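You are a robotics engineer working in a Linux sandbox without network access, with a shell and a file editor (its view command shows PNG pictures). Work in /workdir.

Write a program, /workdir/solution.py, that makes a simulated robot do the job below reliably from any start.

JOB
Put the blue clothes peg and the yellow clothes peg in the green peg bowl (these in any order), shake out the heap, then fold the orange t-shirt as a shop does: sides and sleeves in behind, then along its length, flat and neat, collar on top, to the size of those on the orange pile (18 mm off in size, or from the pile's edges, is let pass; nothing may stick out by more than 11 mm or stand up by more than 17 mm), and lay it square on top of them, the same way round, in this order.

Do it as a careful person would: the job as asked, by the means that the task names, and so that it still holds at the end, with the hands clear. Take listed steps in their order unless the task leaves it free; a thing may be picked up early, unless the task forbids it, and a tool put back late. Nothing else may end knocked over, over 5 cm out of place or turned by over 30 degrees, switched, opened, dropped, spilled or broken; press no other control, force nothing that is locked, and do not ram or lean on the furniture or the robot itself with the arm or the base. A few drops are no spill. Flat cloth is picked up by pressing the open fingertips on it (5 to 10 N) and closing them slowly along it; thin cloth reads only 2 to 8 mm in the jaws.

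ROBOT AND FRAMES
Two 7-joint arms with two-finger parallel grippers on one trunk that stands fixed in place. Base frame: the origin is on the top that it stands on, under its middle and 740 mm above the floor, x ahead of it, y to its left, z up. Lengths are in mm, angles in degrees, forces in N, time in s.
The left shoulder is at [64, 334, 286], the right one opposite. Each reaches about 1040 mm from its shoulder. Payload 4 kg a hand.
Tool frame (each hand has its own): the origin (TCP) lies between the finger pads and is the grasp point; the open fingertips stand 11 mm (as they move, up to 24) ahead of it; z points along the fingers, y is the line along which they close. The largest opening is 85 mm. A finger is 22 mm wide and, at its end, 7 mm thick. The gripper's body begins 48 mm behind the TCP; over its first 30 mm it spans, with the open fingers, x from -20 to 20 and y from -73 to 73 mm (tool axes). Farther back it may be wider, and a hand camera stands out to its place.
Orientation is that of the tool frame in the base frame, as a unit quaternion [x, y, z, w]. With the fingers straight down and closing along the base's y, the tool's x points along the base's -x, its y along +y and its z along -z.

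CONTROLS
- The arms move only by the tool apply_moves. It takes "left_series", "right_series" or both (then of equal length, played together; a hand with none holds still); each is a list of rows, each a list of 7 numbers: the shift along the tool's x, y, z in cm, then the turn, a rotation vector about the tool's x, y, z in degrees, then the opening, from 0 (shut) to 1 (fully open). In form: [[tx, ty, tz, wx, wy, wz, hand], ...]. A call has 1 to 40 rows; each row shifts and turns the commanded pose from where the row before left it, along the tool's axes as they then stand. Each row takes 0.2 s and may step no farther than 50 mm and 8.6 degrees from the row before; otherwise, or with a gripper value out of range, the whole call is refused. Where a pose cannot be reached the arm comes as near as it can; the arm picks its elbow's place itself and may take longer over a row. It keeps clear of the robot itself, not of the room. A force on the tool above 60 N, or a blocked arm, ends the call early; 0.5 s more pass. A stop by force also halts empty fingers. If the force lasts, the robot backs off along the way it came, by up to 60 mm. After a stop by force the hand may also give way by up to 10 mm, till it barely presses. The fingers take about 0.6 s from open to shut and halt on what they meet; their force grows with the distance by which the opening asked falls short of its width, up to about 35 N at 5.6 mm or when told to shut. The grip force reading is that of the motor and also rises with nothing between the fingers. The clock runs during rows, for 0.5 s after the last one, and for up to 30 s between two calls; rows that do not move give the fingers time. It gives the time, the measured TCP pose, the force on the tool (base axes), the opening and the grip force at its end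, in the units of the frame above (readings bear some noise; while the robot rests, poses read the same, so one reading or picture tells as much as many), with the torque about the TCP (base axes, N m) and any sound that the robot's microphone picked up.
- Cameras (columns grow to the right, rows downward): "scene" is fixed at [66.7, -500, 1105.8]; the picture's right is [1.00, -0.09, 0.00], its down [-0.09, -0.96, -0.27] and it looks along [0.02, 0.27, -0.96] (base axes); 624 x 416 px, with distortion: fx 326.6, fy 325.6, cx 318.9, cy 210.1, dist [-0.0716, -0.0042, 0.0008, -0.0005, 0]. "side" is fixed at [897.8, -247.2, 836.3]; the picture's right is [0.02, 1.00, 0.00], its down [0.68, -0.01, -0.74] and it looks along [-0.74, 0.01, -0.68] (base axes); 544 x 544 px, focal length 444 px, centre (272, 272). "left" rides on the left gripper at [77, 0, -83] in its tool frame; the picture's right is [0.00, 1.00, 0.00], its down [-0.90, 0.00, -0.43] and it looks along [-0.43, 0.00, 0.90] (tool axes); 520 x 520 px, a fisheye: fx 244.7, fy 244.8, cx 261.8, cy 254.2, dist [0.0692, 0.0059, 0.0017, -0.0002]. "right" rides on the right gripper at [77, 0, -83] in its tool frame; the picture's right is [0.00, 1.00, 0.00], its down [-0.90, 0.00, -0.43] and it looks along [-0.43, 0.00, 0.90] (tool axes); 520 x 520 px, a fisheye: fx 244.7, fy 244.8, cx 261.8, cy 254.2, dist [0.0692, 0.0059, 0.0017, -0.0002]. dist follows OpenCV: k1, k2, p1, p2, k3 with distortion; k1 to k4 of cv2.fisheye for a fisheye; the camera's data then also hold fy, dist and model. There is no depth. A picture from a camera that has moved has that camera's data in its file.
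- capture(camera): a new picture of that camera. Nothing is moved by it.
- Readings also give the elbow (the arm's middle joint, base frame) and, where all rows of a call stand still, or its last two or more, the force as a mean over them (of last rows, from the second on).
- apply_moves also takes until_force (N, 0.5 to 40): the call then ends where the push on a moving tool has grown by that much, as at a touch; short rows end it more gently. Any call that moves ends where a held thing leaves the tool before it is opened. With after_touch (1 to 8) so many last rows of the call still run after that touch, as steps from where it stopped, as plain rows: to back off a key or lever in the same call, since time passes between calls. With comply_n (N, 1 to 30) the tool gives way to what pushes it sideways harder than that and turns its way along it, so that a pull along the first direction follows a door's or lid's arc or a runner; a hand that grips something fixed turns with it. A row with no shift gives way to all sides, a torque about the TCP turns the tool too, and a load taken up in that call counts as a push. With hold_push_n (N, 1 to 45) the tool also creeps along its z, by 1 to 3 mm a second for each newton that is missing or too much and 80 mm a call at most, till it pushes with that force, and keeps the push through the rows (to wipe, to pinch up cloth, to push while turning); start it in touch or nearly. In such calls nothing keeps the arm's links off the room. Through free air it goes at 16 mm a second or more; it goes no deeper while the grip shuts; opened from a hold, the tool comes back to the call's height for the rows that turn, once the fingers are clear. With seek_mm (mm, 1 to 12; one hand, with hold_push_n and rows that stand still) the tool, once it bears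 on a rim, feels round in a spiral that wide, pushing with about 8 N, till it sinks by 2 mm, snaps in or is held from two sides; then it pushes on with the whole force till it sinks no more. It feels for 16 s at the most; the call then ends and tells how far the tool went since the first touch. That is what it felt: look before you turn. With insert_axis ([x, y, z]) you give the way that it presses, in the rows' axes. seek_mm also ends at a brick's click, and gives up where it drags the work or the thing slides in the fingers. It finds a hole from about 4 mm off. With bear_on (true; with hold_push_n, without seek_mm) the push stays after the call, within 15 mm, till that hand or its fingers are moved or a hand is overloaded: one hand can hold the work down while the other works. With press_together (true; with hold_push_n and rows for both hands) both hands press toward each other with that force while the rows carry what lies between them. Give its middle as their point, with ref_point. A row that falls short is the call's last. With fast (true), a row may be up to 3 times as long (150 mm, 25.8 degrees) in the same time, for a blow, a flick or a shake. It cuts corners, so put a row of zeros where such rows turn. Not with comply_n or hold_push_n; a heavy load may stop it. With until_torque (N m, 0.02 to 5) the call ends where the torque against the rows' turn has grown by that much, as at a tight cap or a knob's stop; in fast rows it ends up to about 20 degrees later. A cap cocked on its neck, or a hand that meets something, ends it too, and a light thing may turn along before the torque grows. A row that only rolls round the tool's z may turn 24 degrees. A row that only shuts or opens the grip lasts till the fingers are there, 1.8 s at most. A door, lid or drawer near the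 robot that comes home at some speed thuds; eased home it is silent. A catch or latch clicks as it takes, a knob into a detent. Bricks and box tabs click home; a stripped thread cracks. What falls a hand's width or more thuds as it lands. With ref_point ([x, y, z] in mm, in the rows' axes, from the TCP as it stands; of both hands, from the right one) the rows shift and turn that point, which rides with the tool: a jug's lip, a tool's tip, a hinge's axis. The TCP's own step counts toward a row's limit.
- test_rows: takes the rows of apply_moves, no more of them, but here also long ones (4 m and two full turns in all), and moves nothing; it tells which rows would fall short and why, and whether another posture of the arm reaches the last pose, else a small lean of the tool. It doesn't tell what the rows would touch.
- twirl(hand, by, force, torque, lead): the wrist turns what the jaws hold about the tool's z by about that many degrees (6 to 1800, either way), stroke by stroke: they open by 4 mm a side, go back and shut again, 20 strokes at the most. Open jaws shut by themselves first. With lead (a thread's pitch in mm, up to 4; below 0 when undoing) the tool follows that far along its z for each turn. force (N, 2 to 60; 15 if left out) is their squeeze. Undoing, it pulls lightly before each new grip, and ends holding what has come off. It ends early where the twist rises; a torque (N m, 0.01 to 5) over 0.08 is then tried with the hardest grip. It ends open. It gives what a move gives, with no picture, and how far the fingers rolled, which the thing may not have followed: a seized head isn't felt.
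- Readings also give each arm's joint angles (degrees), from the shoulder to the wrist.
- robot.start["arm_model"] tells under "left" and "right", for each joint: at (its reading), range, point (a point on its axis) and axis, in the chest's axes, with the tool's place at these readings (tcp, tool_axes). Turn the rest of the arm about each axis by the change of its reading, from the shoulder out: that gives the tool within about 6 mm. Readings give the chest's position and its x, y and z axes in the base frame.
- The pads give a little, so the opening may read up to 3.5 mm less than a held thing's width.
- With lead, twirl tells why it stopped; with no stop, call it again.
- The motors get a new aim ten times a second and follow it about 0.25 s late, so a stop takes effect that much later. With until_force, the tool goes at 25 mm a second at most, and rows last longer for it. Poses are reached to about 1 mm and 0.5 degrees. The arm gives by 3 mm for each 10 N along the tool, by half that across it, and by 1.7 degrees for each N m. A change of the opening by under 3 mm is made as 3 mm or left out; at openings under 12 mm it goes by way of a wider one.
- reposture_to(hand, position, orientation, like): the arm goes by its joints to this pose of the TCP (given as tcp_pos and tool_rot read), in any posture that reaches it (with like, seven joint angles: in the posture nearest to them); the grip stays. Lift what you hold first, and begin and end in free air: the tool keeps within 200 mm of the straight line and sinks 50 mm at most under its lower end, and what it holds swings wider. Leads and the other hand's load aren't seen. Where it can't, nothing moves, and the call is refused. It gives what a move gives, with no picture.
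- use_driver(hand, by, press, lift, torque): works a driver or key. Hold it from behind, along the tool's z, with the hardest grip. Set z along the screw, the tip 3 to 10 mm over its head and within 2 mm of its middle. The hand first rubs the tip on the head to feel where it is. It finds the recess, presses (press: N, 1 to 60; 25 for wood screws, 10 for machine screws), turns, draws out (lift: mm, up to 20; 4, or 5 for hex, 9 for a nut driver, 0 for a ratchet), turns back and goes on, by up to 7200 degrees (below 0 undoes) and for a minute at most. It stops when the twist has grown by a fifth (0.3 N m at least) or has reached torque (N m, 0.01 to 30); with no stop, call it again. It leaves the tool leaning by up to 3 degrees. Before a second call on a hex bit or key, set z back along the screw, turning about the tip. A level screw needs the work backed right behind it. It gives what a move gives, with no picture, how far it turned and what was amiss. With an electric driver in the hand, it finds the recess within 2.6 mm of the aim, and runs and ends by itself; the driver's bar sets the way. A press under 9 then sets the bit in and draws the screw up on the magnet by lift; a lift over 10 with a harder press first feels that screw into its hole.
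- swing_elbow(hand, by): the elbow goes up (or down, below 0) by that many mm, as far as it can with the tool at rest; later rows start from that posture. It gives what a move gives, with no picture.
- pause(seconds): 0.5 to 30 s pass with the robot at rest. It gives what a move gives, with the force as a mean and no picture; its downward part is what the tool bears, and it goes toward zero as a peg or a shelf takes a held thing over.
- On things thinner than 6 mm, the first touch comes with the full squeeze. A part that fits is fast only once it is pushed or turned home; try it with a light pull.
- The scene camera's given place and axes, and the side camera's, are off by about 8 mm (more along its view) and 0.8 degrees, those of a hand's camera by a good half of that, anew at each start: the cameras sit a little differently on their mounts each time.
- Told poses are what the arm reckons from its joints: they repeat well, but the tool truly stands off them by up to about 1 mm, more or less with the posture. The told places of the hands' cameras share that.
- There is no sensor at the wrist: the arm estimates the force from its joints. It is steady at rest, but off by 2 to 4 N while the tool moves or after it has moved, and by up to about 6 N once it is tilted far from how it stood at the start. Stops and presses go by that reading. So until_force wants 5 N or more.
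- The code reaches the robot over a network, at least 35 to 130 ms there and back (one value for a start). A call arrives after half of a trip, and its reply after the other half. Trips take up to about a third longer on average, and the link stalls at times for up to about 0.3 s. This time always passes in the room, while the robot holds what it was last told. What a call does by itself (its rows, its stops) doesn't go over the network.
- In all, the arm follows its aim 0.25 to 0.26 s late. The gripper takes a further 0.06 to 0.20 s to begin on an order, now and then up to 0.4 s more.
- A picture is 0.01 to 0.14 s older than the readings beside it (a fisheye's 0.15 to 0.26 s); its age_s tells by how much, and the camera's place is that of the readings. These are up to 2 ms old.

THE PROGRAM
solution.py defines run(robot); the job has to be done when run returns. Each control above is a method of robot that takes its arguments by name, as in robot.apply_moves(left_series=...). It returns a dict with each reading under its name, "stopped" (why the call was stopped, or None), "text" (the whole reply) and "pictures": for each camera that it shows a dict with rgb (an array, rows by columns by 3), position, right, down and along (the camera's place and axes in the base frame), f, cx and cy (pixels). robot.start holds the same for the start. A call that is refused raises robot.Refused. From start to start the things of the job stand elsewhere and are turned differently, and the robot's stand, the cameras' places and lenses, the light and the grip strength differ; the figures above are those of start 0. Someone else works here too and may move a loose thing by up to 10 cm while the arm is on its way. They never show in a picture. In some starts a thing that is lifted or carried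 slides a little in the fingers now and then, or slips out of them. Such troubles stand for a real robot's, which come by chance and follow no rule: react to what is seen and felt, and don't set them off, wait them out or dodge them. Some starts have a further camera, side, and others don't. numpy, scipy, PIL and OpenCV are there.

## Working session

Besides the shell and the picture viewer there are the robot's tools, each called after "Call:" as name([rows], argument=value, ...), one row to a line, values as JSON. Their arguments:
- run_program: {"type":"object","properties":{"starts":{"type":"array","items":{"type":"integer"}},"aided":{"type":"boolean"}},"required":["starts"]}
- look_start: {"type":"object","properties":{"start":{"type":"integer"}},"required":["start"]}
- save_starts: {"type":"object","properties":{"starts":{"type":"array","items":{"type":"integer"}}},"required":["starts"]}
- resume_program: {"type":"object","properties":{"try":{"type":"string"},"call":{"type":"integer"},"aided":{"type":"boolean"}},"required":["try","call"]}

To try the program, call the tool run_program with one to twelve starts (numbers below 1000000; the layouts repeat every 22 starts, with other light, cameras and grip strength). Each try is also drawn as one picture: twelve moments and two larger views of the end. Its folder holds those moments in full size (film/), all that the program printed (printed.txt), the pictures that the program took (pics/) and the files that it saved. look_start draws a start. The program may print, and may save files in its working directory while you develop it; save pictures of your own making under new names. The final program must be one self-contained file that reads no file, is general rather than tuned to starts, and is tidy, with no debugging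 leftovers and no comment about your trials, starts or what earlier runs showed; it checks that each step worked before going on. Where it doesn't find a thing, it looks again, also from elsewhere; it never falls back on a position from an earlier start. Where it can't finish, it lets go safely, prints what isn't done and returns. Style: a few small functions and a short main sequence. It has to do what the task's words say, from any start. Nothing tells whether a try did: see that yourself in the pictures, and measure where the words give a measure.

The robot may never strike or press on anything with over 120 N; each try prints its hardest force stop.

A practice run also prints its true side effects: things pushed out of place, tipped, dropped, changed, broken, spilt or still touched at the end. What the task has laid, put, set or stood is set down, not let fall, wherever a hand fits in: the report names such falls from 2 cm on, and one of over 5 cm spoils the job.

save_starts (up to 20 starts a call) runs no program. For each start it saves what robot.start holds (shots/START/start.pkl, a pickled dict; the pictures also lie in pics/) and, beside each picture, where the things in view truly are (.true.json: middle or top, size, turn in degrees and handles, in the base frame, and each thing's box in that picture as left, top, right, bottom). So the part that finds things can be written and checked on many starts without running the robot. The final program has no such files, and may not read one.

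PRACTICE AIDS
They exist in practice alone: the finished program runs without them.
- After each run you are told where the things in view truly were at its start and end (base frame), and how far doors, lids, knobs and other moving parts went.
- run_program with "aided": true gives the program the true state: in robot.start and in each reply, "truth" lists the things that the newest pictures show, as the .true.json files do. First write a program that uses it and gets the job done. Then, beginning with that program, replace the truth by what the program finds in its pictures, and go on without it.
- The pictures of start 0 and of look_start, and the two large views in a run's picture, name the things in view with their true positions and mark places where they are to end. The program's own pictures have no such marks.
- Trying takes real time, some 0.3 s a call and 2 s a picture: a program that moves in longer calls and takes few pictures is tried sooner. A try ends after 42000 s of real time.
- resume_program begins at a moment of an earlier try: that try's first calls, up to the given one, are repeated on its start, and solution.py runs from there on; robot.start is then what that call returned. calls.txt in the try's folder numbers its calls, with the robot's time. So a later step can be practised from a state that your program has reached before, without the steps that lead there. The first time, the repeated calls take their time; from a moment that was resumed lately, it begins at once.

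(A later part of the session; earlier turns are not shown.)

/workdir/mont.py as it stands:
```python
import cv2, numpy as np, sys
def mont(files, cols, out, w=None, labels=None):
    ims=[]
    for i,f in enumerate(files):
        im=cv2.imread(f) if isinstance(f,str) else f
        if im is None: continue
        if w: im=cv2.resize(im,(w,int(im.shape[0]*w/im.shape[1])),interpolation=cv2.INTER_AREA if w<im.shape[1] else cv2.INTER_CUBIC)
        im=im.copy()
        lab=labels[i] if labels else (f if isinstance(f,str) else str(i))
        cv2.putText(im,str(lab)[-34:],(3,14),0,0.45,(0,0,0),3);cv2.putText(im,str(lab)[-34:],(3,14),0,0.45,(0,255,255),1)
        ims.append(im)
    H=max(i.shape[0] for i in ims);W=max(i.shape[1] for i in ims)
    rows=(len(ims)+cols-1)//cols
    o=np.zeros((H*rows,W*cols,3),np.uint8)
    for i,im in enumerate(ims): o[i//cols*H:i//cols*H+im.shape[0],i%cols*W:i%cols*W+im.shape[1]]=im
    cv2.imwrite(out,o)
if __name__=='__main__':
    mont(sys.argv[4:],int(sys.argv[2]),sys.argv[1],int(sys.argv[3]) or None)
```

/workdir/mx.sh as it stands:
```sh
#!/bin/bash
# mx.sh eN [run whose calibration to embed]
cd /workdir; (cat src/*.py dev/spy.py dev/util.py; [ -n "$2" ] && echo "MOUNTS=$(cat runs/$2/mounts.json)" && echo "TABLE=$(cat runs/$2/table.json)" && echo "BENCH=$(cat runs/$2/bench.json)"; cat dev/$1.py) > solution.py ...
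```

```bash
cd /workdir && cat src/h_fold.py src/i_main.py; cat dev/all.py dev/util.py dev/spy.py
```

```text
# ---------------------------------------------------------------- folding

ROLL = 13.0


def tuck(rig, shirt, offset):
    """Lifts the shirt along a line so far from its middle and lets the side beyond it fall in behind."""
    out = toward(shirt.axis + 90 * np.sign(offset))
    grip = bar_on(shirt.point(28 - shirt.size[0] / 2, offset), shirt.point(shirt.size[0] / 2 - 42, offset), heading(out))
    held = grip._replace(half=grip.half + 4)
    down = held._replace(middle=held.middle + 12 * out, height=7, rows=2)
    route = [held._replace(middle=held.middle - 165 * out, height=175), held._replace(height=25), down]
    ways = pinch(rig, begin_bars(rig, [descent(grip) + route + letting_go(down, 8 * out)]))
    carry(rig, part(ways, 0, 3), 40)
    rig.go(part(ways, 3))


def see_folded(eyes, bench, axis, width, slack):
    """The outline of the shirt, which should be about this wide and have nothing beyond its left side."""
    mask, mark = see_shirt(eyes, bench)
    shirt = outline(mask, axis)
    beyond = mask & (shirt.local(GRID)[..., 1] > shirt.size[1] / 2 + 9)
    if abs(shirt.size[1] - width) > slack or abs(shirt.size[0] - SHIRT[0] - 10) > 20 or area(beyond) > 150 or area(mark) < 800:
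        raise Setback("a side has not folded in neatly")
    return shirt, mask


def fold_sides(rig, eyes, bench, shirt, width):
    """Folds both sides and sleeves in behind; returns the outline of the strip."""
    tuck(rig, shirt, (width - ROLL) / 2)
    shirt, _ = see_folded(eyes, bench, shirt.axis, (width + SHIRT[1]) / 2, 22)
    tuck(rig, shirt, shirt.size[1] / 2 - width + ROLL)
    strip, mask = see_folded(eyes, bench, shirt.axis, width, 9)
    if area(mask & ~strip.holds(GRID, 9)) > 150:
        raise Setback("a sleeve sticks out")
    return strip


def lay_on_pile(rig, strip, pile):
    """Lifts the strip across its middle, so that it hangs folded, and tips it over its loose ends onto the pile."""
    grip = Bar(strip.point(7, 0), 0, strip.axis + 180, 54, 0, 18)
    facing = grip.facing + wrapped(pile.axis + 2 - grip.facing)
    held = grip._replace(splay=26)
    route = [grip._replace(height=90), held._replace(middle=grip.middle + vec(40, -20, 0), height=260),
             held._replace(middle=grip.middle + vec(90, -30, 0), height=290, facing=(grip.facing + facing) / 2),
             held._replace(middle=grip.middle + vec(70, 0, 0), height=310, facing=facing, lean=20)]
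    arc = (-145, 248, 30, 26), (-70, 224, 30, 26), (-5, 160, 30, 26), (42, 95, 25, 22), (84, 44, 20, 14)
    route += [Bar(pile.point(along, 0), pile.middle[2] + height, facing, grip.half, lean, splay) for along, height, lean, splay in arc]
    route.append(Bar(pile.point(102, 0), pile.middle[2] + 20, facing, grip.half + 3, 20, 13))
    ways = pinch(rig, begin_bars(rig, [descent(grip, 50) + route + letting_go(route[-1], 8 * toward(facing))]))
    carry(rig, part(ways, 0, 4))
    carry(rig, part(ways, 4, -3), 44)
    rig.go(part(ways, -3))


def square_up(rig, pile):
    """Nudges the folded shirt in from both sides at its loose end, where it has spread."""
    beside = Bar(pile.point(-58, 0), pile.middle[2] + 12, pile.axis, pile.size[1] / 2 + 40, 0, 10, 45)
    against = beside._replace(half=pile.size[1] / 2 - 5)
    ways = begin_bars(rig, [[beside._replace(height=200), beside, against, against,
                             beside._replace(height=beside.height + 40), beside._replace(height=200)]])
    rig.go(part(ways, 0, 1))
    rig.go(part(ways, 1, 3), 12)
    rig.go(part(ways, 3), 30)


def pat(rig, point, floor):
    """Presses a bump down with both fingertips."""
    hand, way = rig.one([[touching(point, z, aim(yaw, -90), 24) for z in (200, point[2] + 8, floor, 200)] for yaw in (0, 90, -90)])
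    rig.go({hand: way[:1]})
    rig.move({hand: way[1:2]}, pace=5, until_force=8)
    rig.go({hand: way[2:]})


def check_stack(rig, eyes, pile):
    """Pats the shirt flat where it needs that, and makes sure that it lies square on the pile."""
    for pats in range(3):
        views = eyes.look_at(pile.middle)
        stack = find_pile(views, near(pile.middle, 250))
        if stack is None or stack.middle[2] < pile.middle[2] + 10:
            raise Setback("the shirt does not lie folded on the pile")
        points = relief(views, stack._replace(middle=at(stack.middle, pile.middle[2]), size=stack.size - 30))
        rise = np.ptp(np.percentile(points[:, 2], [50, 99])) if len(points) else 0
        if rise < 11 or pats == 2:
            break
        pat(rig, points[points[:, 2].argmax()], pile.middle[2] + 8)
    edges = np.abs(pile.local(stack.middle)) + np.abs(stack.size - pile.size - 10) / 2
    loose = blobs(cloth(views, stack.middle[2] - 7) & near(pile.middle, 250), 0)[0] & ~stack.holds(GRID, 13)
    if edges.max() > 14 or abs(wrapped(stack.axis - pile.axis)) > 6 or area(loose) > 100 or rise > 16:
        raise Setback("the shirt does not lie neatly on the pile")


def clear_pile(rig, eyes, bench, pile):
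    """Takes the shirt off the pile, if it lies there."""
    points = relief(eyes.look_at(pile.middle), pile._replace(size=pile.size - 60))
    raised = points[points[:, 2] > pile.middle[2] + 16]
    if len(raised) > 60:
        corner = raised[np.argmax(raised @ toward(pile.axis - 120))]
        trail(rig, bench, at(corner, pile.middle[2] + 6), pile.axis)


# ---------------------------------------------------------------- the job

def make_room(rig, eyes, pile):
    """Finds a place to spread the shirt, beside the board or where that stood; returns it and the pile as it then stands."""
    foot = rig.chain["right"].foot
    far = min(GRID[eyes.top & (np.abs(GRID[..., 1] - foot[1]) < 5)][:, 0].max() - 60, 670)
    hem, axis = at(pile.point(20, -288), 0), pile.axis + 34
    if np.linalg.norm(hem - rig.chain["left"].foot) > 680:
        pile = slide_board(rig, eyes, pile, vec(max(pile.middle[0], 325), max(pile.middle[1], 304), 0))
        hem = vec(np.clip(far - 115, 257, 345), pile.middle[1] - 160, 0)
        axis = heading(hem - vec(max(hem[0], foot[0] + 235), foot[1], 0))
    return Bench(eyes.top & ~pile.holds(GRID, 15), hem, axis, far), pile


def stack_shirt(rig, eyes, bench, pile, attempts=4):
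    """Shakes the shirt out, folds it and lays it on the pile; begins anew where the result is not neat."""
    for left in reversed(range(attempts)):
        shirt = shake_out(rig, eyes, bench)
        try:
            strip = fold_sides(rig, eyes, bench, shirt, pile.size[1] - 3)
            pile = see_pile(eyes, pile)[0]
            lay_on_pile(rig, strip, pile)
            square_up(rig, pile)
            return check_stack(rig, eyes, pile)
        except Setback as setback:
            if not left:
                raise
            print("Folding anew:", setback)
            retrieve(rig, bench)
            clear_pile(rig, eyes, bench, pile)


def run(robot):
    rig = Rig(robot)
    undone = ["the pegs are not in the bowl", "the shirt is not folded neatly on the pile"]
    try:
        eyes = Eyes(rig)
        home = eyes.find("pile", lambda views: find_pile(views, eyes.top), eyes.latest)
        stow_pegs(rig, eyes)
        undone.pop(0)
        bench, pile = make_room(rig, eyes, home)
        try:
            stack_shirt(rig, eyes, bench, pile)
            undone = ["the board is not back in its place"]
        finally:
            retrieve(rig, bench)
            slide_board(rig, eyes, pile, home.middle)
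    except (Setback, robot.Refused) as trouble:
        open_hands(rig, HANDS)
        print(f"Not done: {' and '.join(undone)} ({trouble}).")

def print(*a,**k):
    import builtins
    if 'file' in k: return builtins.print(*a,**k)
    builtins.print(*a); log('SETBACK',*a)
for _n in ('pat','clear_pile','push_board','take_peg','square_up','check_stack'): named(_n)
_relief=relief
NEND=[0]
def relief(views,box):
    p=_relief(views,box); log('RELIEF',len(p),I(np.percentile(p[:,2],[1,10,50,90,99,100])) if len(p) else '', I(p[p[:,2].argmax()]) if len(p) else '')
    NEND[0]+=1
    try: metrics(); close_two(views,f'end{NEND[0]}')
    except Exception: log(traceback.format_exc())
    return p
_mr=make_room
def make_room(rig,eyes,pile):
    keep(eyes); b,p=_mr(rig,eyes,pile); log('BENCH',I(b.hem),b.axis,b.far,'pile',B(p)); json.dump([b.hem.tolist(),b.axis,b.far,p.middle.tolist(),p.axis,p.size.tolist(),pile.middle.tolist()],open('bench.json','w')); return b,p
_run=run
@guarded
def run(robot):
    spy=Spy(robot); SPY.append(spy); _run(spy); tell(spy)

def close_two(V,name):
    T=SPY[0].things; p=T['folded orange t-shirt']; b=Box(at(p['centre'],0),p['yaw']-90,vec(244,215)); t=T['orange t-shirt']
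    a,c=np.meshgrid(np.arange(150,-150,-.8),np.arange(140,-140,-.8),indexing='ij'); P=b.point(a[...,None],c[...,None])+76*UP
    L,R=[cv2.remap(v.rgb,*v.pixels(P),cv2.INTER_CUBIC) for v in V[:2]]; R=R*L[100:250,165:185].mean((0,1))/R[100:250,165:185].mean((0,1))
    im=np.where((c>0)[...,None],L,R); im=np.ascontiguousarray((im+1.2*(im-cv2.GaussianBlur(im,(0,0),8))).clip(0,255).astype(np.uint8)[...,::-1])
    px=lambda a,c:(int((140-c)/.8),int((150-a)/.8))
    cv2.rectangle(im,px(122,107.5),px(-122,-107.5),(0,255,0),1)
    for q in t['corners']: cv2.circle(im,px(*b.local(vec(*q))),3,(255,0,0),-1)
    for q,l in zip(t['own_corners']+[t['neck']],'hHSsN'): u,w=px(*b.local(vec(*q))); cv2.putText(im,l,(u-5,w+5),0,.5,(0,0,0),2)
    cv2.putText(im,f"top {t['top_z']}",(5,370),0,.55,(0,0,0),2); cv2.imwrite(name+'.png',im)

def B(b): return None if b is None else f"{I(b.middle)} ax{b.axis:.1f} {I(b.size)}"
def logged(name,fmt=B):
    f=globals()[name]
    def g(*a,**k):
        r=f(*a,**k); log('   >',name,fmt(r)); return r
    globals()[name]=g
for _n in ('find_table','find_pile','find_bowl','find_peg'): logged(_n)
def tell(spy):
    for k,t in spy.things.items():
        if 'yaw' in t: log('   TRUE',k,I(t['centre']),t['yaw'],t['tilt'])
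def guarded(f):
    def run(robot):
        try: f(robot)
        except Exception: log(traceback.format_exc())
    return run
def keep(eyes):
    json.dump({k:v.tolist() for k,v in eyes.mounts.items()},open('mounts.json','w'))
    json.dump([eyes.table.middle.tolist(),eyes.table.axis,eyes.table.size.tolist()],open('table.json','w'))
NSHOT=[0]
def shot(views,mask=None,pts=(),text='',lines=()):
    acc=0;w=0
    for v in views:
        c,s=v.top(4); k=s[...,None]*(1 if v.camera in HANDS else 1e-3); acc=acc+(np.exp(c)-4)*k; w=w+k
    im=np.ascontiguousarray(np.clip(acc/(w+1e-9),0,255).astype(np.uint8)[::-1,::-1,::-1])
    px=lambda p:(int(round(GRID.shape[1]-1-(p[1]-GRID[0,0,1])/CELL)),int(round(GRID.shape[0]-1-(p[0]-GRID[0,0,0])/CELL)))
    if mask is not None: im[(mask&~ndimage.binary_erosion(mask))[::-1,::-1]]=(255,255,0)
    for P in lines: cv2.polylines(im,[np.array([px(p) for p in P])],True,(0,255,0),1,cv2.LINE_AA)
    for p in pts: cv2.circle(im,px(p),5,(255,0,0),2)
    t=SPY[0].things.get('orange t-shirt')
    if t:
        for p,l in zip(t['own_corners']+[t['neck']],'hHSsN'): u,v=px(p); cv2.putText(im,l,(u-5,v+5),0,.5,(0,0,0),2)
        text+=f" open {t['lies_open']} top {t['top_z']:.0f}"
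    im=im[110:480,150:830].copy(); NSHOT[0]+=1
    cv2.putText(im,f"{SPY[0].n}: {text}",(3,362),0,.6,(0,0,0),4);cv2.putText(im,f"{SPY[0].n}: {text}",(3,362),0,.6,(255,255,255),1)
    cv2.imwrite(f'v{NSHOT[0]:02d}.png',im)
    if mask is not None: np.savez_compressed(f'm{NSHOT[0]:02d}.npz',mask=mask,truth=json.dumps(t),n=SPY[0].n,text=text)
def pegs(rig,eyes):
    for c,o in (('blue',-13),('yellow',13)):
        for k in range(4):
            try:
                if stow_peg(rig,eyes,c,o): break
            except Setback as e:
                log('SETBACK',e); eyes.latest=eyes.look_round()
def old_eyes(rig):
    e=Eyes.__new__(Eyes); e.rig=rig; e.mounts={k:np.array(v) for k,v in MOUNTS.items()}
    e.table=Box(np.array(TABLE[0]),TABLE[1],np.array(TABLE[2])); e.top=e.table.holds(GRID,10); keep(e); return e
def corners(b): return [b.point(i*b.size[0]/2,j*b.size[1]/2) for i,j in((1,1),(1,-1),(-1,-1),(-1,1))]
def profile(rig,eyes,p,hand='right',az=90,dist=300,z=170):
    rig.one([[Step(at(at(p,0)-dist*toward(az),z),aim(az,-48,180),85)],[Step(at(at(p,0)-dist*toward(az),z-70),aim(az,-25,0),85)]][1:],[hand]); rig.wait(.5); eyes.snap(hand)
_fs=find_shirt
def find_shirt(V,free):
    r=_fs(V,free)
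    if r is not None:
        m,w=r; h=hem_heading(m); s=outline(m,-90 if h is None else h-180)
        log('SHIRT',h,B(s),'print',area(w),I(s.local(GRID[w].mean(0))) if w.any() else ''); shot(V,m,[],f'{LAST[0]} hem {h} {I(s.size)}',[corners(s)])
    return r
LAST=['']
def named(name):
    f=globals()[name]
    def g(*a,**k):
        log('STEP',name); LAST[0]=name[-7:]; return f(*a,**k)
    globals()[name]=g
for _n in ('by_a_corner','by_the_end','by_both_ends','by_the_sleeves','by_the_hem','tuck','lay_on_pile'): named(_n)
def side(rig):
    try: rig.robot.capture(camera='side')
    except Exception: pass
def close_shot(views,p,height,name,lines=()):
    g=np.stack(np.meshgrid(np.arange(170,-170,-.7)+p[0],np.arange(170,-170,-.7)+p[1],indexing='ij'),-1); ims=[]
    for v in views:
        if v.camera not in HANDS: continue
        c,r=v.pixels(np.dstack([g,np.full(g.shape[:2],height)])); im=np.ascontiguousarray(cv2.remap(v.rgb,c,r,cv2.INTER_CUBIC).clip(0,255).astype(np.uint8)[...,::-1])
        px=lambda q:(int((170+p[1]-q[1])/.7),int((170+p[0]-q[0])/.7))
        for P in lines: cv2.polylines(im,[np.array([px(q) for q in P])],True,(0,255,0),1,cv2.LINE_AA)
        t=SPY[0].things.get('orange t-shirt')
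        if t:
            for q in t['corners']: cv2.circle(im,px(q),3,(255,0,0),-1)
            for q,l in zip(t['own_corners']+[t['neck']],'hHSsN'): u,w=px(q); cv2.putText(im,l,(u-5,w+5),0,.5,(0,0,0),2)
            cv2.putText(im,f"top {t['top_z']}",(5,478),0,.6,(255,255,255),2)
        ims.append(im)
    cv2.imwrite(name+'.png',np.hstack(ims))
def true_pile(spy):
    t=spy.things.get('folded orange t-shirt')
    return [corners(Box(vec(*t['centre']),t['yaw']-90,vec(244,215)))] if t else []
def stepwise(rig,ways,cuts,pace):
    for a,b in zip(cuts,cuts[1:]):
        carry(rig,part(ways,a,b),pace); side(rig)
def resumed(robot):
    rig,spy=begin(robot); eyes=old_eyes(rig); b=BENCH
    pile=Box(vec(*b[3]),b[4],vec(*b[5]))
    return rig,spy,eyes,pile,Bench(eyes.top&~pile.holds(GRID,15),vec(*b[0]),b[1],b[2])
def metrics(tag=''):
    T=SPY[0].things; t=T['orange t-shirt']; p=T['folded orange t-shirt']; b=Box(vec(*p['centre']),p['yaw']-90,None)
    c=b.local(np.array(t['corners'])); c=c[np.argsort(c[:,0])]; lo=c[:2][np.argsort(c[:2,1])]; hi=c[2:][np.argsort(c[2:,1])]
    log('METRIC',tag,'fold',I(hi),'w',I(np.ptp(hi[:,1])),'loose',I(lo),'w',I(np.ptp(lo[:,1])),'hem',I(b.local(np.array(t['own_corners'][:2]))),'neck',I(b.local(np.array(t['neck']))),'top',t['top_z'])


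MODEL={'left': {'at': [46.03, 36.11, 3.66, 42.81, -2.17, 101.08, 136.5], 'range': [[-175.0, 175.0], [-126.0, 126.0], [-175.0, 175.0], [2.0, 145.0], [-175.0, 175.0], [-117.0, 117.0], [-175.0, 175.0]], 'point': [[60.0, 330.0, -128.3], [63.9, 333.7, 0.0], [154.5, 248.9, 170.0], [236.3, 155.0, 339.7], [380.3, 9.6, 379.7], [455.6, -62.0, 400.2], [455.6, -62.2, 232.7]], 'axis': [[0.0, 0.0, -1.0], [0.7197, 0.6943, 0.0], [0.4092, -0.4241, 0.8079], [0.6824, 0.7301, 0.0376], [0.7118, -0.6753, 0.193], [0.6882, 0.7255, 0.0004], [0.0009, -0.0003, -1.0]], 'slides': [False, False, False, False, False, False, False], 'tcp': [455.8, -62.2, 90.7], 'tool_axes': [[-1.0, -0.0002, -0.0009], [-0.0002, 1.0, -0.0003], [0.0009, -0.0003, -1.0]]}, 'right': {'at': [-4.93, 27.28, 40.69, 75.53, -17.42, 83.31, -135.69], 'range': [[-175.0, 175.0], [-126.0, 126.0], [-175.0, 175.0], [2.0, 145.0], [-175.0, 175.0], [-117.0, 117.0], [-175.0, 175.0]], 'point': [[60.0, -330.0, -128.3], [59.5, -335.4, 0.0], [155.0, -350.0, 187.0], [255.2, -353.8, 372.1], [407.3, -494.1, 346.4], [482.6, -567.6, 334.2], [482.8, -567.9, 166.8]], 'axis': [[0.0, 0.0, 1.0], [0.0859, 0.9963, 0.0], [-0.4566, 0.0394, -0.8888], [0.6425, 0.7057, -0.2988], [-0.71, 0.6948, 0.1144], [0.6993, 0.7148, -0.0014], [-0.0006, 0.0025, 1.0]], 'slides': [False, False, False, False, False, False, False], 'tcp': [482.9, -568.2, 24.7], 'tool_axes': [[-1.0, 0.0011, -0.0006], [0.0011, 1.0, -0.0025], [0.0006, -0.0025, -1.0]]}}
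import time, json, traceback
def log(*a):
    with open("log.txt","a") as f: print(*a,file=f)
def I(v): return np.round(np.asarray(v,float)).astype(int).tolist()
class Spy:
    def __init__(s,robot):
        s.r=robot; s.start=dict(robot.start); s.start.setdefault('arm_model',MODEL); s.Refused=robot.Refused; s.t0=time.time(); s.n=0; s.last=s.start; s.things={}; s.note(s.start)
    def note(s,r,quiet=False):
        for t in r.get('truth') or []:
            if t['name']=='folded orange t-shirt' and t['centre'][2]<30: continue
            s.things[t['name']]=t
            if t['name']=='orange t-shirt':
                line=f"      T {I(t['own_corners'])} neck {I(t['neck'])} open {t['lies_open']} top {t['top_z']} C{I(np.array(t['corners'])[:,:2])}".replace(', ',',')
                if line!=s.__dict__.get("line") and not quiet: log(line)
                s.line=line
    def __getattr__(s,name):
        def call(**kw):
            s.n+=1
            try: r=getattr(s.r,name)(**kw)
            except s.Refused as e: log(s.n,name,'REFUSED',e); raise
            if name=='test_rows': return r
            r={**{k:v for k,v in s.last.items() if k not in('truth','arm_model')},**r}; s.last=r
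            hs=[h for h in HANDS if h+'_series' in kw or kw.get('hand')==h]
            log(f"{s.n} [{r['clock']:.0f}|{time.time()-s.t0:.0f}] {name[:5]} {kw.get('camera','')}",(r['stopped'] or '')[:90],*[f"{h[0].upper()}{I(r[h+'_tcp_pos'])} o{r[h+'_opening']} F{I(r[h+'_contact_force'])} q{I(r[h+'_joint angles'])}".replace(', ',',') for h in hs])
            s.note(r,name=="capture")
            with open('texts.txt','a') as f: print(s.n,name,[l for l in r.get('text','').split('\n') if not l.startswith(('left_','right_','chest','clock'))],file=f)
            if name=='capture':
                with open('caps.jsonl','a') as f: print(json.dumps({'n':s.n,'camera':kw['camera'],**{k:v for k,v in r.items() if k not in('pictures','text')}},default=lambda o:np.asarray(o).tolist()),file=f)
            return r
        return call
_plan=Rig.plan
def plan_logged(self,hand,ways,*a,**k):
    t=time.process_time(); p=_plan(self,hand,ways,*a,**k)
    log('   plan',hand,'room %.2f'%p.room,'way',[i for i,w in enumerate(ways) if w is p.way],'of',len(ways),'cpu %.2f'%(time.process_time()-t)); return p
Rig.plan=plan_logged
SPY=[]
def begin(robot):
    spy=Spy(robot); rig=Rig(spy); SPY.append(spy)
    for h in HANDS:
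        if rig.opening(h)<16: rig.asked[h]=0.
    return rig,spy
```

```bash
cd /workdir && ./mx.sh all && wc -l solution.py
```

```text
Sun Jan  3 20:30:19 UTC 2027
1402 solution.py
```

Call:
run_program(starts=[14,15,13,18,20,23], aided=true)

```text
start 14: the program ran to its end; ended at 1168 s after 594 calls; force stops 0; side effects: none; picture: runs/061_start14/film.png
truly, at the start (base frame, mm): blue clothes peg middle [244.0, 76.0, 20.0], turned -144.0 degrees; green peg bowl middle [142.0, 63.0, 32.0], turned 93.0 degrees; yellow clothes peg middle [322.0, 72.0, 20.0], turned 105.0 degrees; orange t-shirt middle [35.0, -627.0, 35.0], its own corners (two of the hem, then the upper outer ends) [[114.0, -616.0, 2.0], [44.0, -650.0, 1.0], [-2.0, -533.0, 1.0], [109.0, -686.0, 3.0]], the middle of its top edge [-67.0, -596.0, 2.0], 18% lying open; folded orange t-shirt middle [237.0, -125.0, 43.0], turned 94.0 degrees; folded orange t-shirt middle [232.0, -131.0, 22.0], turned 91.0 degrees; shirt board middle [228.0, -58.0, 6.0], turned 93.0 degrees
truly, at the end (base frame, mm): blue clothes peg middle [183.0, 80.0, 27.0], turned -102.0 degrees; green peg bowl middle [193.0, 77.0, 32.0], turned 79.0 degrees; yellow clothes peg middle [203.0, 76.0, 27.0], turned 82.0 degrees; orange t-shirt middle [259.0, -131.0, 66.0], its own corners (two of the hem, then the upper outer ends) [[136.0, -180.0, 59.0], [144.0, -75.0, 62.0], [212.0, -145.0, 65.0], [213.0, -120.0, 58.0]], the middle of its top edge [144.0, -118.0, 59.0], 28% lying open; folded orange t-shirt middle [250.0, -123.0, 43.0], turned 84.0 degrees; folded orange t-shirt middle [244.0, -129.0, 22.0], turned 81.0 degrees; shirt board middle [256.0, -56.0, 6.0], turned 81.0 degrees
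Folding anew: a side has not folded in neatly

start 15: the program ran to its end; ended at 394 s after 200 calls; force stops 0; side effects: none; picture: runs/061_start15/film.png
truly, at the start (base frame, mm): blue clothes peg middle [198.0, 256.0, 20.0], turned 124.0 degrees; green peg bowl middle [115.0, 170.0, 32.0], turned 136.0 degrees; yellow clothes peg middle [240.0, 300.0, 20.0], turned 148.0 degrees; orange t-shirt middle [589.0, -372.0, 35.0], its own corners (two of the hem, then the upper outer ends) [[633.0, -306.0, 2.0], [611.0, -382.0, 2.0], [494.0, -336.0, 1.0], [681.0, -357.0, 3.0]], the middle of its top edge [497.0, -427.0, 2.0], 18% lying open; folded orange t-shirt middle [313.0, 98.0, 43.0], turned 137.0 degrees; folded orange t-shirt middle [313.0, 90.0, 22.0], turned 135.0 degrees; shirt board middle [261.0, 141.0, 6.0], turned 136.0 degrees
truly, at the end (base frame, mm): blue clothes peg middle [96.0, 171.0, 28.0], turned 92.0 degrees; green peg bowl middle [110.0, 171.0, 32.0], turned 137.0 degrees; yellow clothes peg middle [119.0, 171.0, 28.0], turned -88.0 degrees; orange t-shirt middle [589.0, -372.0, 35.0], its own corners (two of the hem, then the upper outer ends) [[633.0, -306.0, 2.0], [611.0, -382.0, 2.0], [494.0, -336.0, 1.0], [681.0, -357.0, 3.0]], the middle of its top edge [497.0, -427.0, 2.0], 18% lying open; folded orange t-shirt middle [313.0, 98.0, 43.0], turned 137.0 degrees; shirt board middle [261.0, 141.0, 6.0], turned 136.0 degrees; folded orange t-shirt middle [313.0, 90.0, 22.0], turned 135.0 degrees
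truly, parts that move: light switch rocker turns from -7 (shut) to 7 (open) degrees: 7 at the start, 7 to 7 on the way, 7 at the end
Taking the peg anew: the left arm finds no way
Taking the peg anew: the left arm finds no way
Taking the peg anew: the left arm finds no way
Taking the peg anew: the left arm finds no way
Taking the peg anew: the left arm finds no way
Taking the peg anew: the left arm finds no way
Not done: the pegs are not in the bowl and the shirt is not folded neatly on the pile (a peg does not get into the bowl).

start 13: the program ran to its end; ended at 508 s after 286 calls; force stops 0; side effects: none; picture: runs/061_start13/film.png
truly, at the start (base frame, mm): blue clothes peg middle [376.0, 78.0, 20.0], turned 85.0 degrees; green peg bowl middle [278.0, 80.0, 32.0], turned 108.0 degrees; yellow clothes peg middle [436.0, 85.0, 20.0], turned 109.0 degrees; orange t-shirt middle [87.0, -670.0, 35.0], its own corners (two of the hem, then the upper outer ends) [[162.0, -698.0, 2.0], [83.0, -694.0, 2.0], [99.0, -570.0, 1.0], [123.0, -757.0, 3.0]], the middle of its top edge [13.0, -594.0, 2.0], 18% lying open; folded orange t-shirt middle [364.0, -116.0, 43.0], turned 98.0 degrees; folded orange t-shirt middle [359.0, -123.0, 22.0], turned 95.0 degrees; shirt board middle [351.0, -50.0, 6.0], turned 97.0 degrees
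truly, at the end (base frame, mm): blue clothes peg middle [242.0, 45.0, 27.0], turned 87.0 degrees; green peg bowl middle [251.0, 45.0, 32.0], turned 109.0 degrees; yellow clothes peg middle [261.0, 43.0, 27.0], turned 84.0 degrees; orange t-shirt middle [343.0, -143.0, 67.0], its own corners (two of the hem, then the upper outer ends) [[245.0, -225.0, 58.0], [216.0, -104.0, 59.0], [299.0, -161.0, 74.0], [303.0, -148.0, 61.0]], the middle of its top edge [226.0, -155.0, 55.0], 29% lying open; folded orange t-shirt middle [334.0, -139.0, 43.0], turned 98.0 degrees; folded orange t-shirt middle [329.0, -146.0, 22.0], turned 95.0 degrees; shirt board middle [320.0, -75.0, 6.0], turned 97.0 degrees
truly, parts that move: light switch rocker turns from -7 (shut) to 7 (open) degrees: 7 at the start, 7 to 7 on the way, 7 at the end
Not done: the board is not back in its place (there is no room beside the board).

start 18: the program ran to its end; ended at 511 s after 287 calls; force stops 0; side effects: none; picture: runs/061_start18/film.png
truly, at the start (base frame, mm): blue clothes peg middle [408.0, 49.0, 20.0], turned 80.0 degrees; green peg bowl middle [288.0, 44.0, 32.0], turned 92.0 degrees; yellow clothes peg middle [468.0, 51.0, 20.0], turned 104.0 degrees; orange t-shirt middle [74.0, -672.0, 35.0], its own corners (two of the hem, then the upper outer ends) [[150.0, -698.0, 2.0], [71.0, -696.0, 2.0], [83.0, -572.0, 1.0], [114.0, -758.0, 3.0]], the middle of its top edge [-3.0, -599.0, 2.0], 18% lying open; folded orange t-shirt middle [380.0, -145.0, 43.0], turned 93.0 degrees; folded orange t-shirt middle [375.0, -151.0, 22.0], turned 91.0 degrees; shirt board middle [372.0, -78.0, 6.0], turned 92.0 degrees
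truly, at the end (base frame, mm): blue clothes peg middle [275.0, 60.0, 28.0], turned 89.0 degrees; green peg bowl middle [287.0, 60.0, 32.0], turned 91.0 degrees; yellow clothes peg middle [299.0, 61.0, 28.0], turned 94.0 degrees; orange t-shirt middle [380.0, -140.0, 66.0], its own corners (two of the hem, then the upper outer ends) [[263.0, -248.0, 44.0], [287.0, -68.0, 75.0], [332.0, -139.0, 63.0], [297.0, -163.0, 58.0]], the middle of its top edge [276.0, -138.0, 63.0], 29% lying open; folded orange t-shirt middle [376.0, -133.0, 43.0], turned 92.0 degrees; shirt board middle [370.0, -65.0, 6.0], turned 90.0 degrees; folded orange t-shirt middle [371.0, -139.0, 22.0], turned 89.0 degrees

start 20: the program ran to its end; ended at 517 s after 285 calls; force stops 0; side effects: pile board was pushed out of place; picture: runs/061_start20/film.png
truly, at the start (base frame, mm): blue clothes peg middle [361.0, -34.0, 20.0], turned 77.0 degrees; green peg bowl middle [241.0, -32.0, 32.0], turned 89.0 degrees; yellow clothes peg middle [421.0, -35.0, 20.0], turned 101.0 degrees; orange t-shirt middle [77.0, -725.0, 35.0], its own corners (two of the hem, then the upper outer ends) [[157.0, -722.0, 2.0], [82.0, -749.0, 2.0], [50.0, -628.0, 1.0], [144.0, -791.0, 3.0]], the middle of its top edge [-21.0, -684.0, 2.0], 18% lying open; folded orange t-shirt middle [323.0, -226.0, 43.0], turned 90.0 degrees; folded orange t-shirt middle [317.0, -232.0, 22.0], turned 88.0 degrees; shirt board middle [319.0, -159.0, 6.0], turned 89.0 degrees
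truly, at the end (base frame, mm): blue clothes peg middle [224.0, 192.0, 28.0], turned 91.0 degrees; green peg bowl middle [235.0, 192.0, 32.0], turned 91.0 degrees; yellow clothes peg middle [247.0, 193.0, 27.0], turned 95.0 degrees; orange t-shirt middle [330.0, -10.0, 65.0], its own corners (two of the hem, then the upper outer ends) [[192.0, -76.0, 67.0], [221.0, 33.0, 61.0], [293.0, -19.0, 70.0], [264.0, -22.0, 62.0]], the middle of its top edge [220.0, -22.0, 65.0], 29% lying open; folded orange t-shirt middle [323.0, -1.0, 43.0], turned 91.0 degrees; folded orange t-shirt middle [318.0, -7.0, 22.0], turned 88.0 degrees; shirt board middle [318.0, 67.0, 6.0], turned 90.0 degrees
Not done: the board is not back in its place (the pile is not in sight).

start 23: the program ran to its end; ended at 599 s after 321 calls; force stops 0; side effects: none; picture: runs/061_start23/film.png
truly, at the start (base frame, mm): blue clothes peg middle [301.0, 111.0, 20.0], turned 87.0 degrees; green peg bowl middle [183.0, 93.0, 32.0], turned 99.0 degrees; yellow clothes peg middle [361.0, 120.0, 20.0], turned 111.0 degrees; orange t-shirt middle [154.0, -597.0, 35.0], its own corners (two of the hem, then the upper outer ends) [[229.0, -625.0, 2.0], [150.0, -621.0, 2.0], [166.0, -497.0, 1.0], [191.0, -684.0, 3.0]], the middle of its top edge [79.0, -521.0, 2.0], 18% lying open; folded orange t-shirt middle [296.0, -84.0, 43.0], turned 100.0 degrees; folded orange t-shirt middle [291.0, -92.0, 22.0], turned 97.0 degrees; shirt board middle [280.0, -19.0, 6.0], turned 99.0 degrees
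truly, at the end (base frame, mm): blue clothes peg middle [213.0, 111.0, 28.0], turned 81.0 degrees; green peg bowl middle [226.0, 108.0, 32.0], turned 85.0 degrees; yellow clothes peg middle [235.0, 107.0, 27.0], turned 81.0 degrees; orange t-shirt middle [311.0, -92.0, 69.0], its own corners (two of the hem, then the upper outer ends) [[209.0, -179.0, 58.0], [200.0, -53.0, 63.0], [251.0, -112.0, 74.0], [270.0, -99.0, 59.0]], the middle of its top edge [199.0, -76.0, 55.0], 27% lying open; folded orange t-shirt middle [297.0, -87.0, 43.0], turned 87.0 degrees; folded orange t-shirt middle [291.0, -92.0, 22.0], turned 84.0 degrees; shirt board middle [297.0, -19.0, 6.0], turned 86.0 degrees
Taking the peg anew: a place is out of reach
```

```bash
cd /workdir; for r in runs/061_*; do echo == $r; grep "STEP\|SETB\|RELIEF\|METRIC\|BENCH\|Trace\|REFUSED" $r/log.txt | cut -c1-230 | uniq -c | awk '{$1=$1};1' | tr '\n' ';' | sed 's/1 STEP //g'; echo; done; python3 mont.py pics/t.png 4 350 runs/061_*/end*.png; ls runs/061_*/end*.png
```

```text
== runs/061_start13
2 STEP take_peg;2 STEP push_board;1 BENCH [345, 151, 0] 90.0 500.0 pile [353, 311, 49] ax5.0 [230, 206];by_a_corner;by_both_ends;by_the_sleeves;by_the_hem;2 STEP tuck;lay_on_pile;square_up;check_stack;1 RELIEF 1099 [62, 72, 80, 84, 90, 92] [409, 405, 92];1 METRIC fold [[116, -105], [107, 101]] w 206 loose [[-94, -115], [-113, 87]] w 202 hem [[-99, -74], [-112, 50]] neck [-109, -3] top 90.0;4 STEP push_board;1 SETBACK Not done: the board is not back in its place (there is no room beside the board).;
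== runs/061_start14
2 STEP take_peg;2 STEP push_board;1 BENCH [257, 156, 0] 94.4747920174405 354.0 pile [332, 316, 48] ax-3.9 [231, 207];by_a_corner;2 STEP by_the_end;by_both_ends;by_the_sleeves;2 STEP by_the_hem;tuck;1 SETBACK Folding anew: a side has not folded in neatly;clear_pile;1 RELIEF 725 [42, 42, 46, 49, 52, 52] [398, 238, 52];1 METRIC fold [[74, -556], [41, -125]] w 431 loose [[-289, -505], [-215, -168]] w 338 hem [[50, -143], [-194, -185]] neck [-16, -571] top 32.0;by_a_corner;by_the_end;by_both_ends;by_the_sleeves;by_a_corner;2 STEP by_the_end;by_both_ends;by_the_sleeves;by_the_hem;2 STEP tuck;lay_on_pile;square_up;check_stack;1 RELIEF 1005 [69, 72, 78, 86, 95, 102] [237, 214, 102];1 METRIC fold [[116, -103], [113, 95]] w 198 loose [[-104, -97], [-97, 97]] w 193 hem [[-104, -73], [-112, 35]] neck [-106, -9] top 94.0;pat;1 RELIEF 1029 [66, 72, 78, 86, 92, 93] [313, 380, 93];1 METRIC fold [[116, -104], [113, 95]] w 199 loose [[-105, -98], [-97, 98]] w 195 hem [[-107, -70], [-112, 35]] neck [-106, -8] top 89.0;pat;1 RELIEF 1046 [66, 71, 78, 84, 90, 90] [339, 211, 90];1 METRIC fold [[116, -103], [113, 95]] w 198 loose [[-105, -98], [-97, 100]] w 197 hem [[-107, -70], [-111, 36]] neck [-106, -7] top 89.0;2 STEP push_board;
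== runs/061_start15
take_peg;1 22 reposture_to REFUSED it found no way there; nothing moved;1 SETBACK Taking the peg anew: the left arm finds no way;take_peg;1 47 reposture_to REFUSED it found no way there; nothing moved;1 SETBACK Taking the peg anew: the left arm finds no way;take_peg;1 72 reposture_to REFUSED it found no way there; nothing moved;1 SETBACK Taking the peg anew: the left arm finds no way;take_peg;1 97 reposture_to REFUSED it found no way there; nothing moved;1 SETBACK Taking the peg anew: the left arm finds no way;take_peg;1 122 reposture_to REFUSED it found no way there; nothing moved;1 SETBACK Taking the peg anew: the left arm finds no way;take_peg;1 147 reposture_to REFUSED it found no way there; nothing moved;1 SETBACK Taking the peg anew: the left arm finds no way;2 STEP take_peg;1 SETBACK Not done: the pegs are not in the bowl and the shirt is not folded neatly on the pile (a peg does not get into the bowl).;
== runs/061_start18
2 STEP take_peg;2 STEP push_board;1 BENCH [345, 151, 0] 90.0 500.0 pile [381, 311, 48] ax-0.1 [230, 206];by_a_corner;by_both_ends;by_the_sleeves;by_the_hem;2 STEP tuck;lay_on_pile;square_up;check_stack;1 RELIEF 1069 [50, 69, 78, 90, 93, 104] [484, 251, 104];1 METRIC fold [[101, -106], [118, 99]] w 205 loose [[-124, -110], [-97, 94]] w 204 hem [[-116, -113], [-87, 67]] neck [-100, -3] top 95.0;pat;1 RELIEF 1054 [63, 69, 78, 90, 92, 93] [330, 206, 93];1 METRIC fold [[103, -108], [119, 99]] w 207 loose [[-124, -110], [-97, 94]] w 204 hem [[-116, -112], [-87, 67]] neck [-100, -3] top 94.0;pat;1 RELIEF 1059 [65, 69, 78, 89, 92, 95] [455, 210, 95];1 METRIC fold [[102, -108], [118, 99]] w 207 loose [[-124, -110], [-97, 94]] w 204 hem [[-116, -112], [-87, 68]] neck [-100, -3] top 94.0;2 STEP push_board;
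== runs/061_start20
2 STEP take_peg;2 STEP push_board;1 BENCH [337, 152, 0] 90.0 452.0 pile [327, 312, 47] ax-1.0 [231, 207];by_a_corner;by_both_ends;by_the_sleeves;by_the_hem;2 STEP tuck;lay_on_pile;square_up;check_stack;1 RELIEF 1115 [67, 72, 76, 81, 82, 84] [376, 210, 84];1 METRIC fold [[108, -105], [109, 98]] w 203 loose [[-130, -84], [-96, 101]] w 184 hem [[-132, -72], [-101, 36]] neck [-104, -19] top 87.0;push_board;1 SETBACK Not done: the board is not back in its place (the pile is not in sight).;
== runs/061_start23
2 STEP take_peg;1 SETBACK Taking the peg anew: a place is out of reach;take_peg;2 STEP push_board;1 BENCH [337, 156, 0] 90.0 452.0 pile [330, 316, 51] ax2.6 [230, 205];by_a_corner;2 STEP by_the_end;by_both_ends;by_the_sleeves;by_the_hem;2 STEP tuck;lay_on_pile;square_up;check_stack;1 RELIEF 995 [63, 76, 85, 91, 96, 96] [384, 225, 96];1 METRIC fold [[117, -93], [111, 101]] w 193 loose [[-87, -110], [-102, 101]] w 211 hem [[-83, -97], [-99, 28]] neck [-98, 5] top 96.0;2 STEP push_board;
runs/061_start13/end1.png
runs/061_start14/end1.png
runs/061_start14/end2.png
runs/061_start14/end3.png
runs/061_start14/end4.png
runs/061_start18/end1.png
runs/061_start18/end2.png
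runs/061_start18/end3.png
runs/061_start20/end1.png
runs/061_start23/end1.png
```

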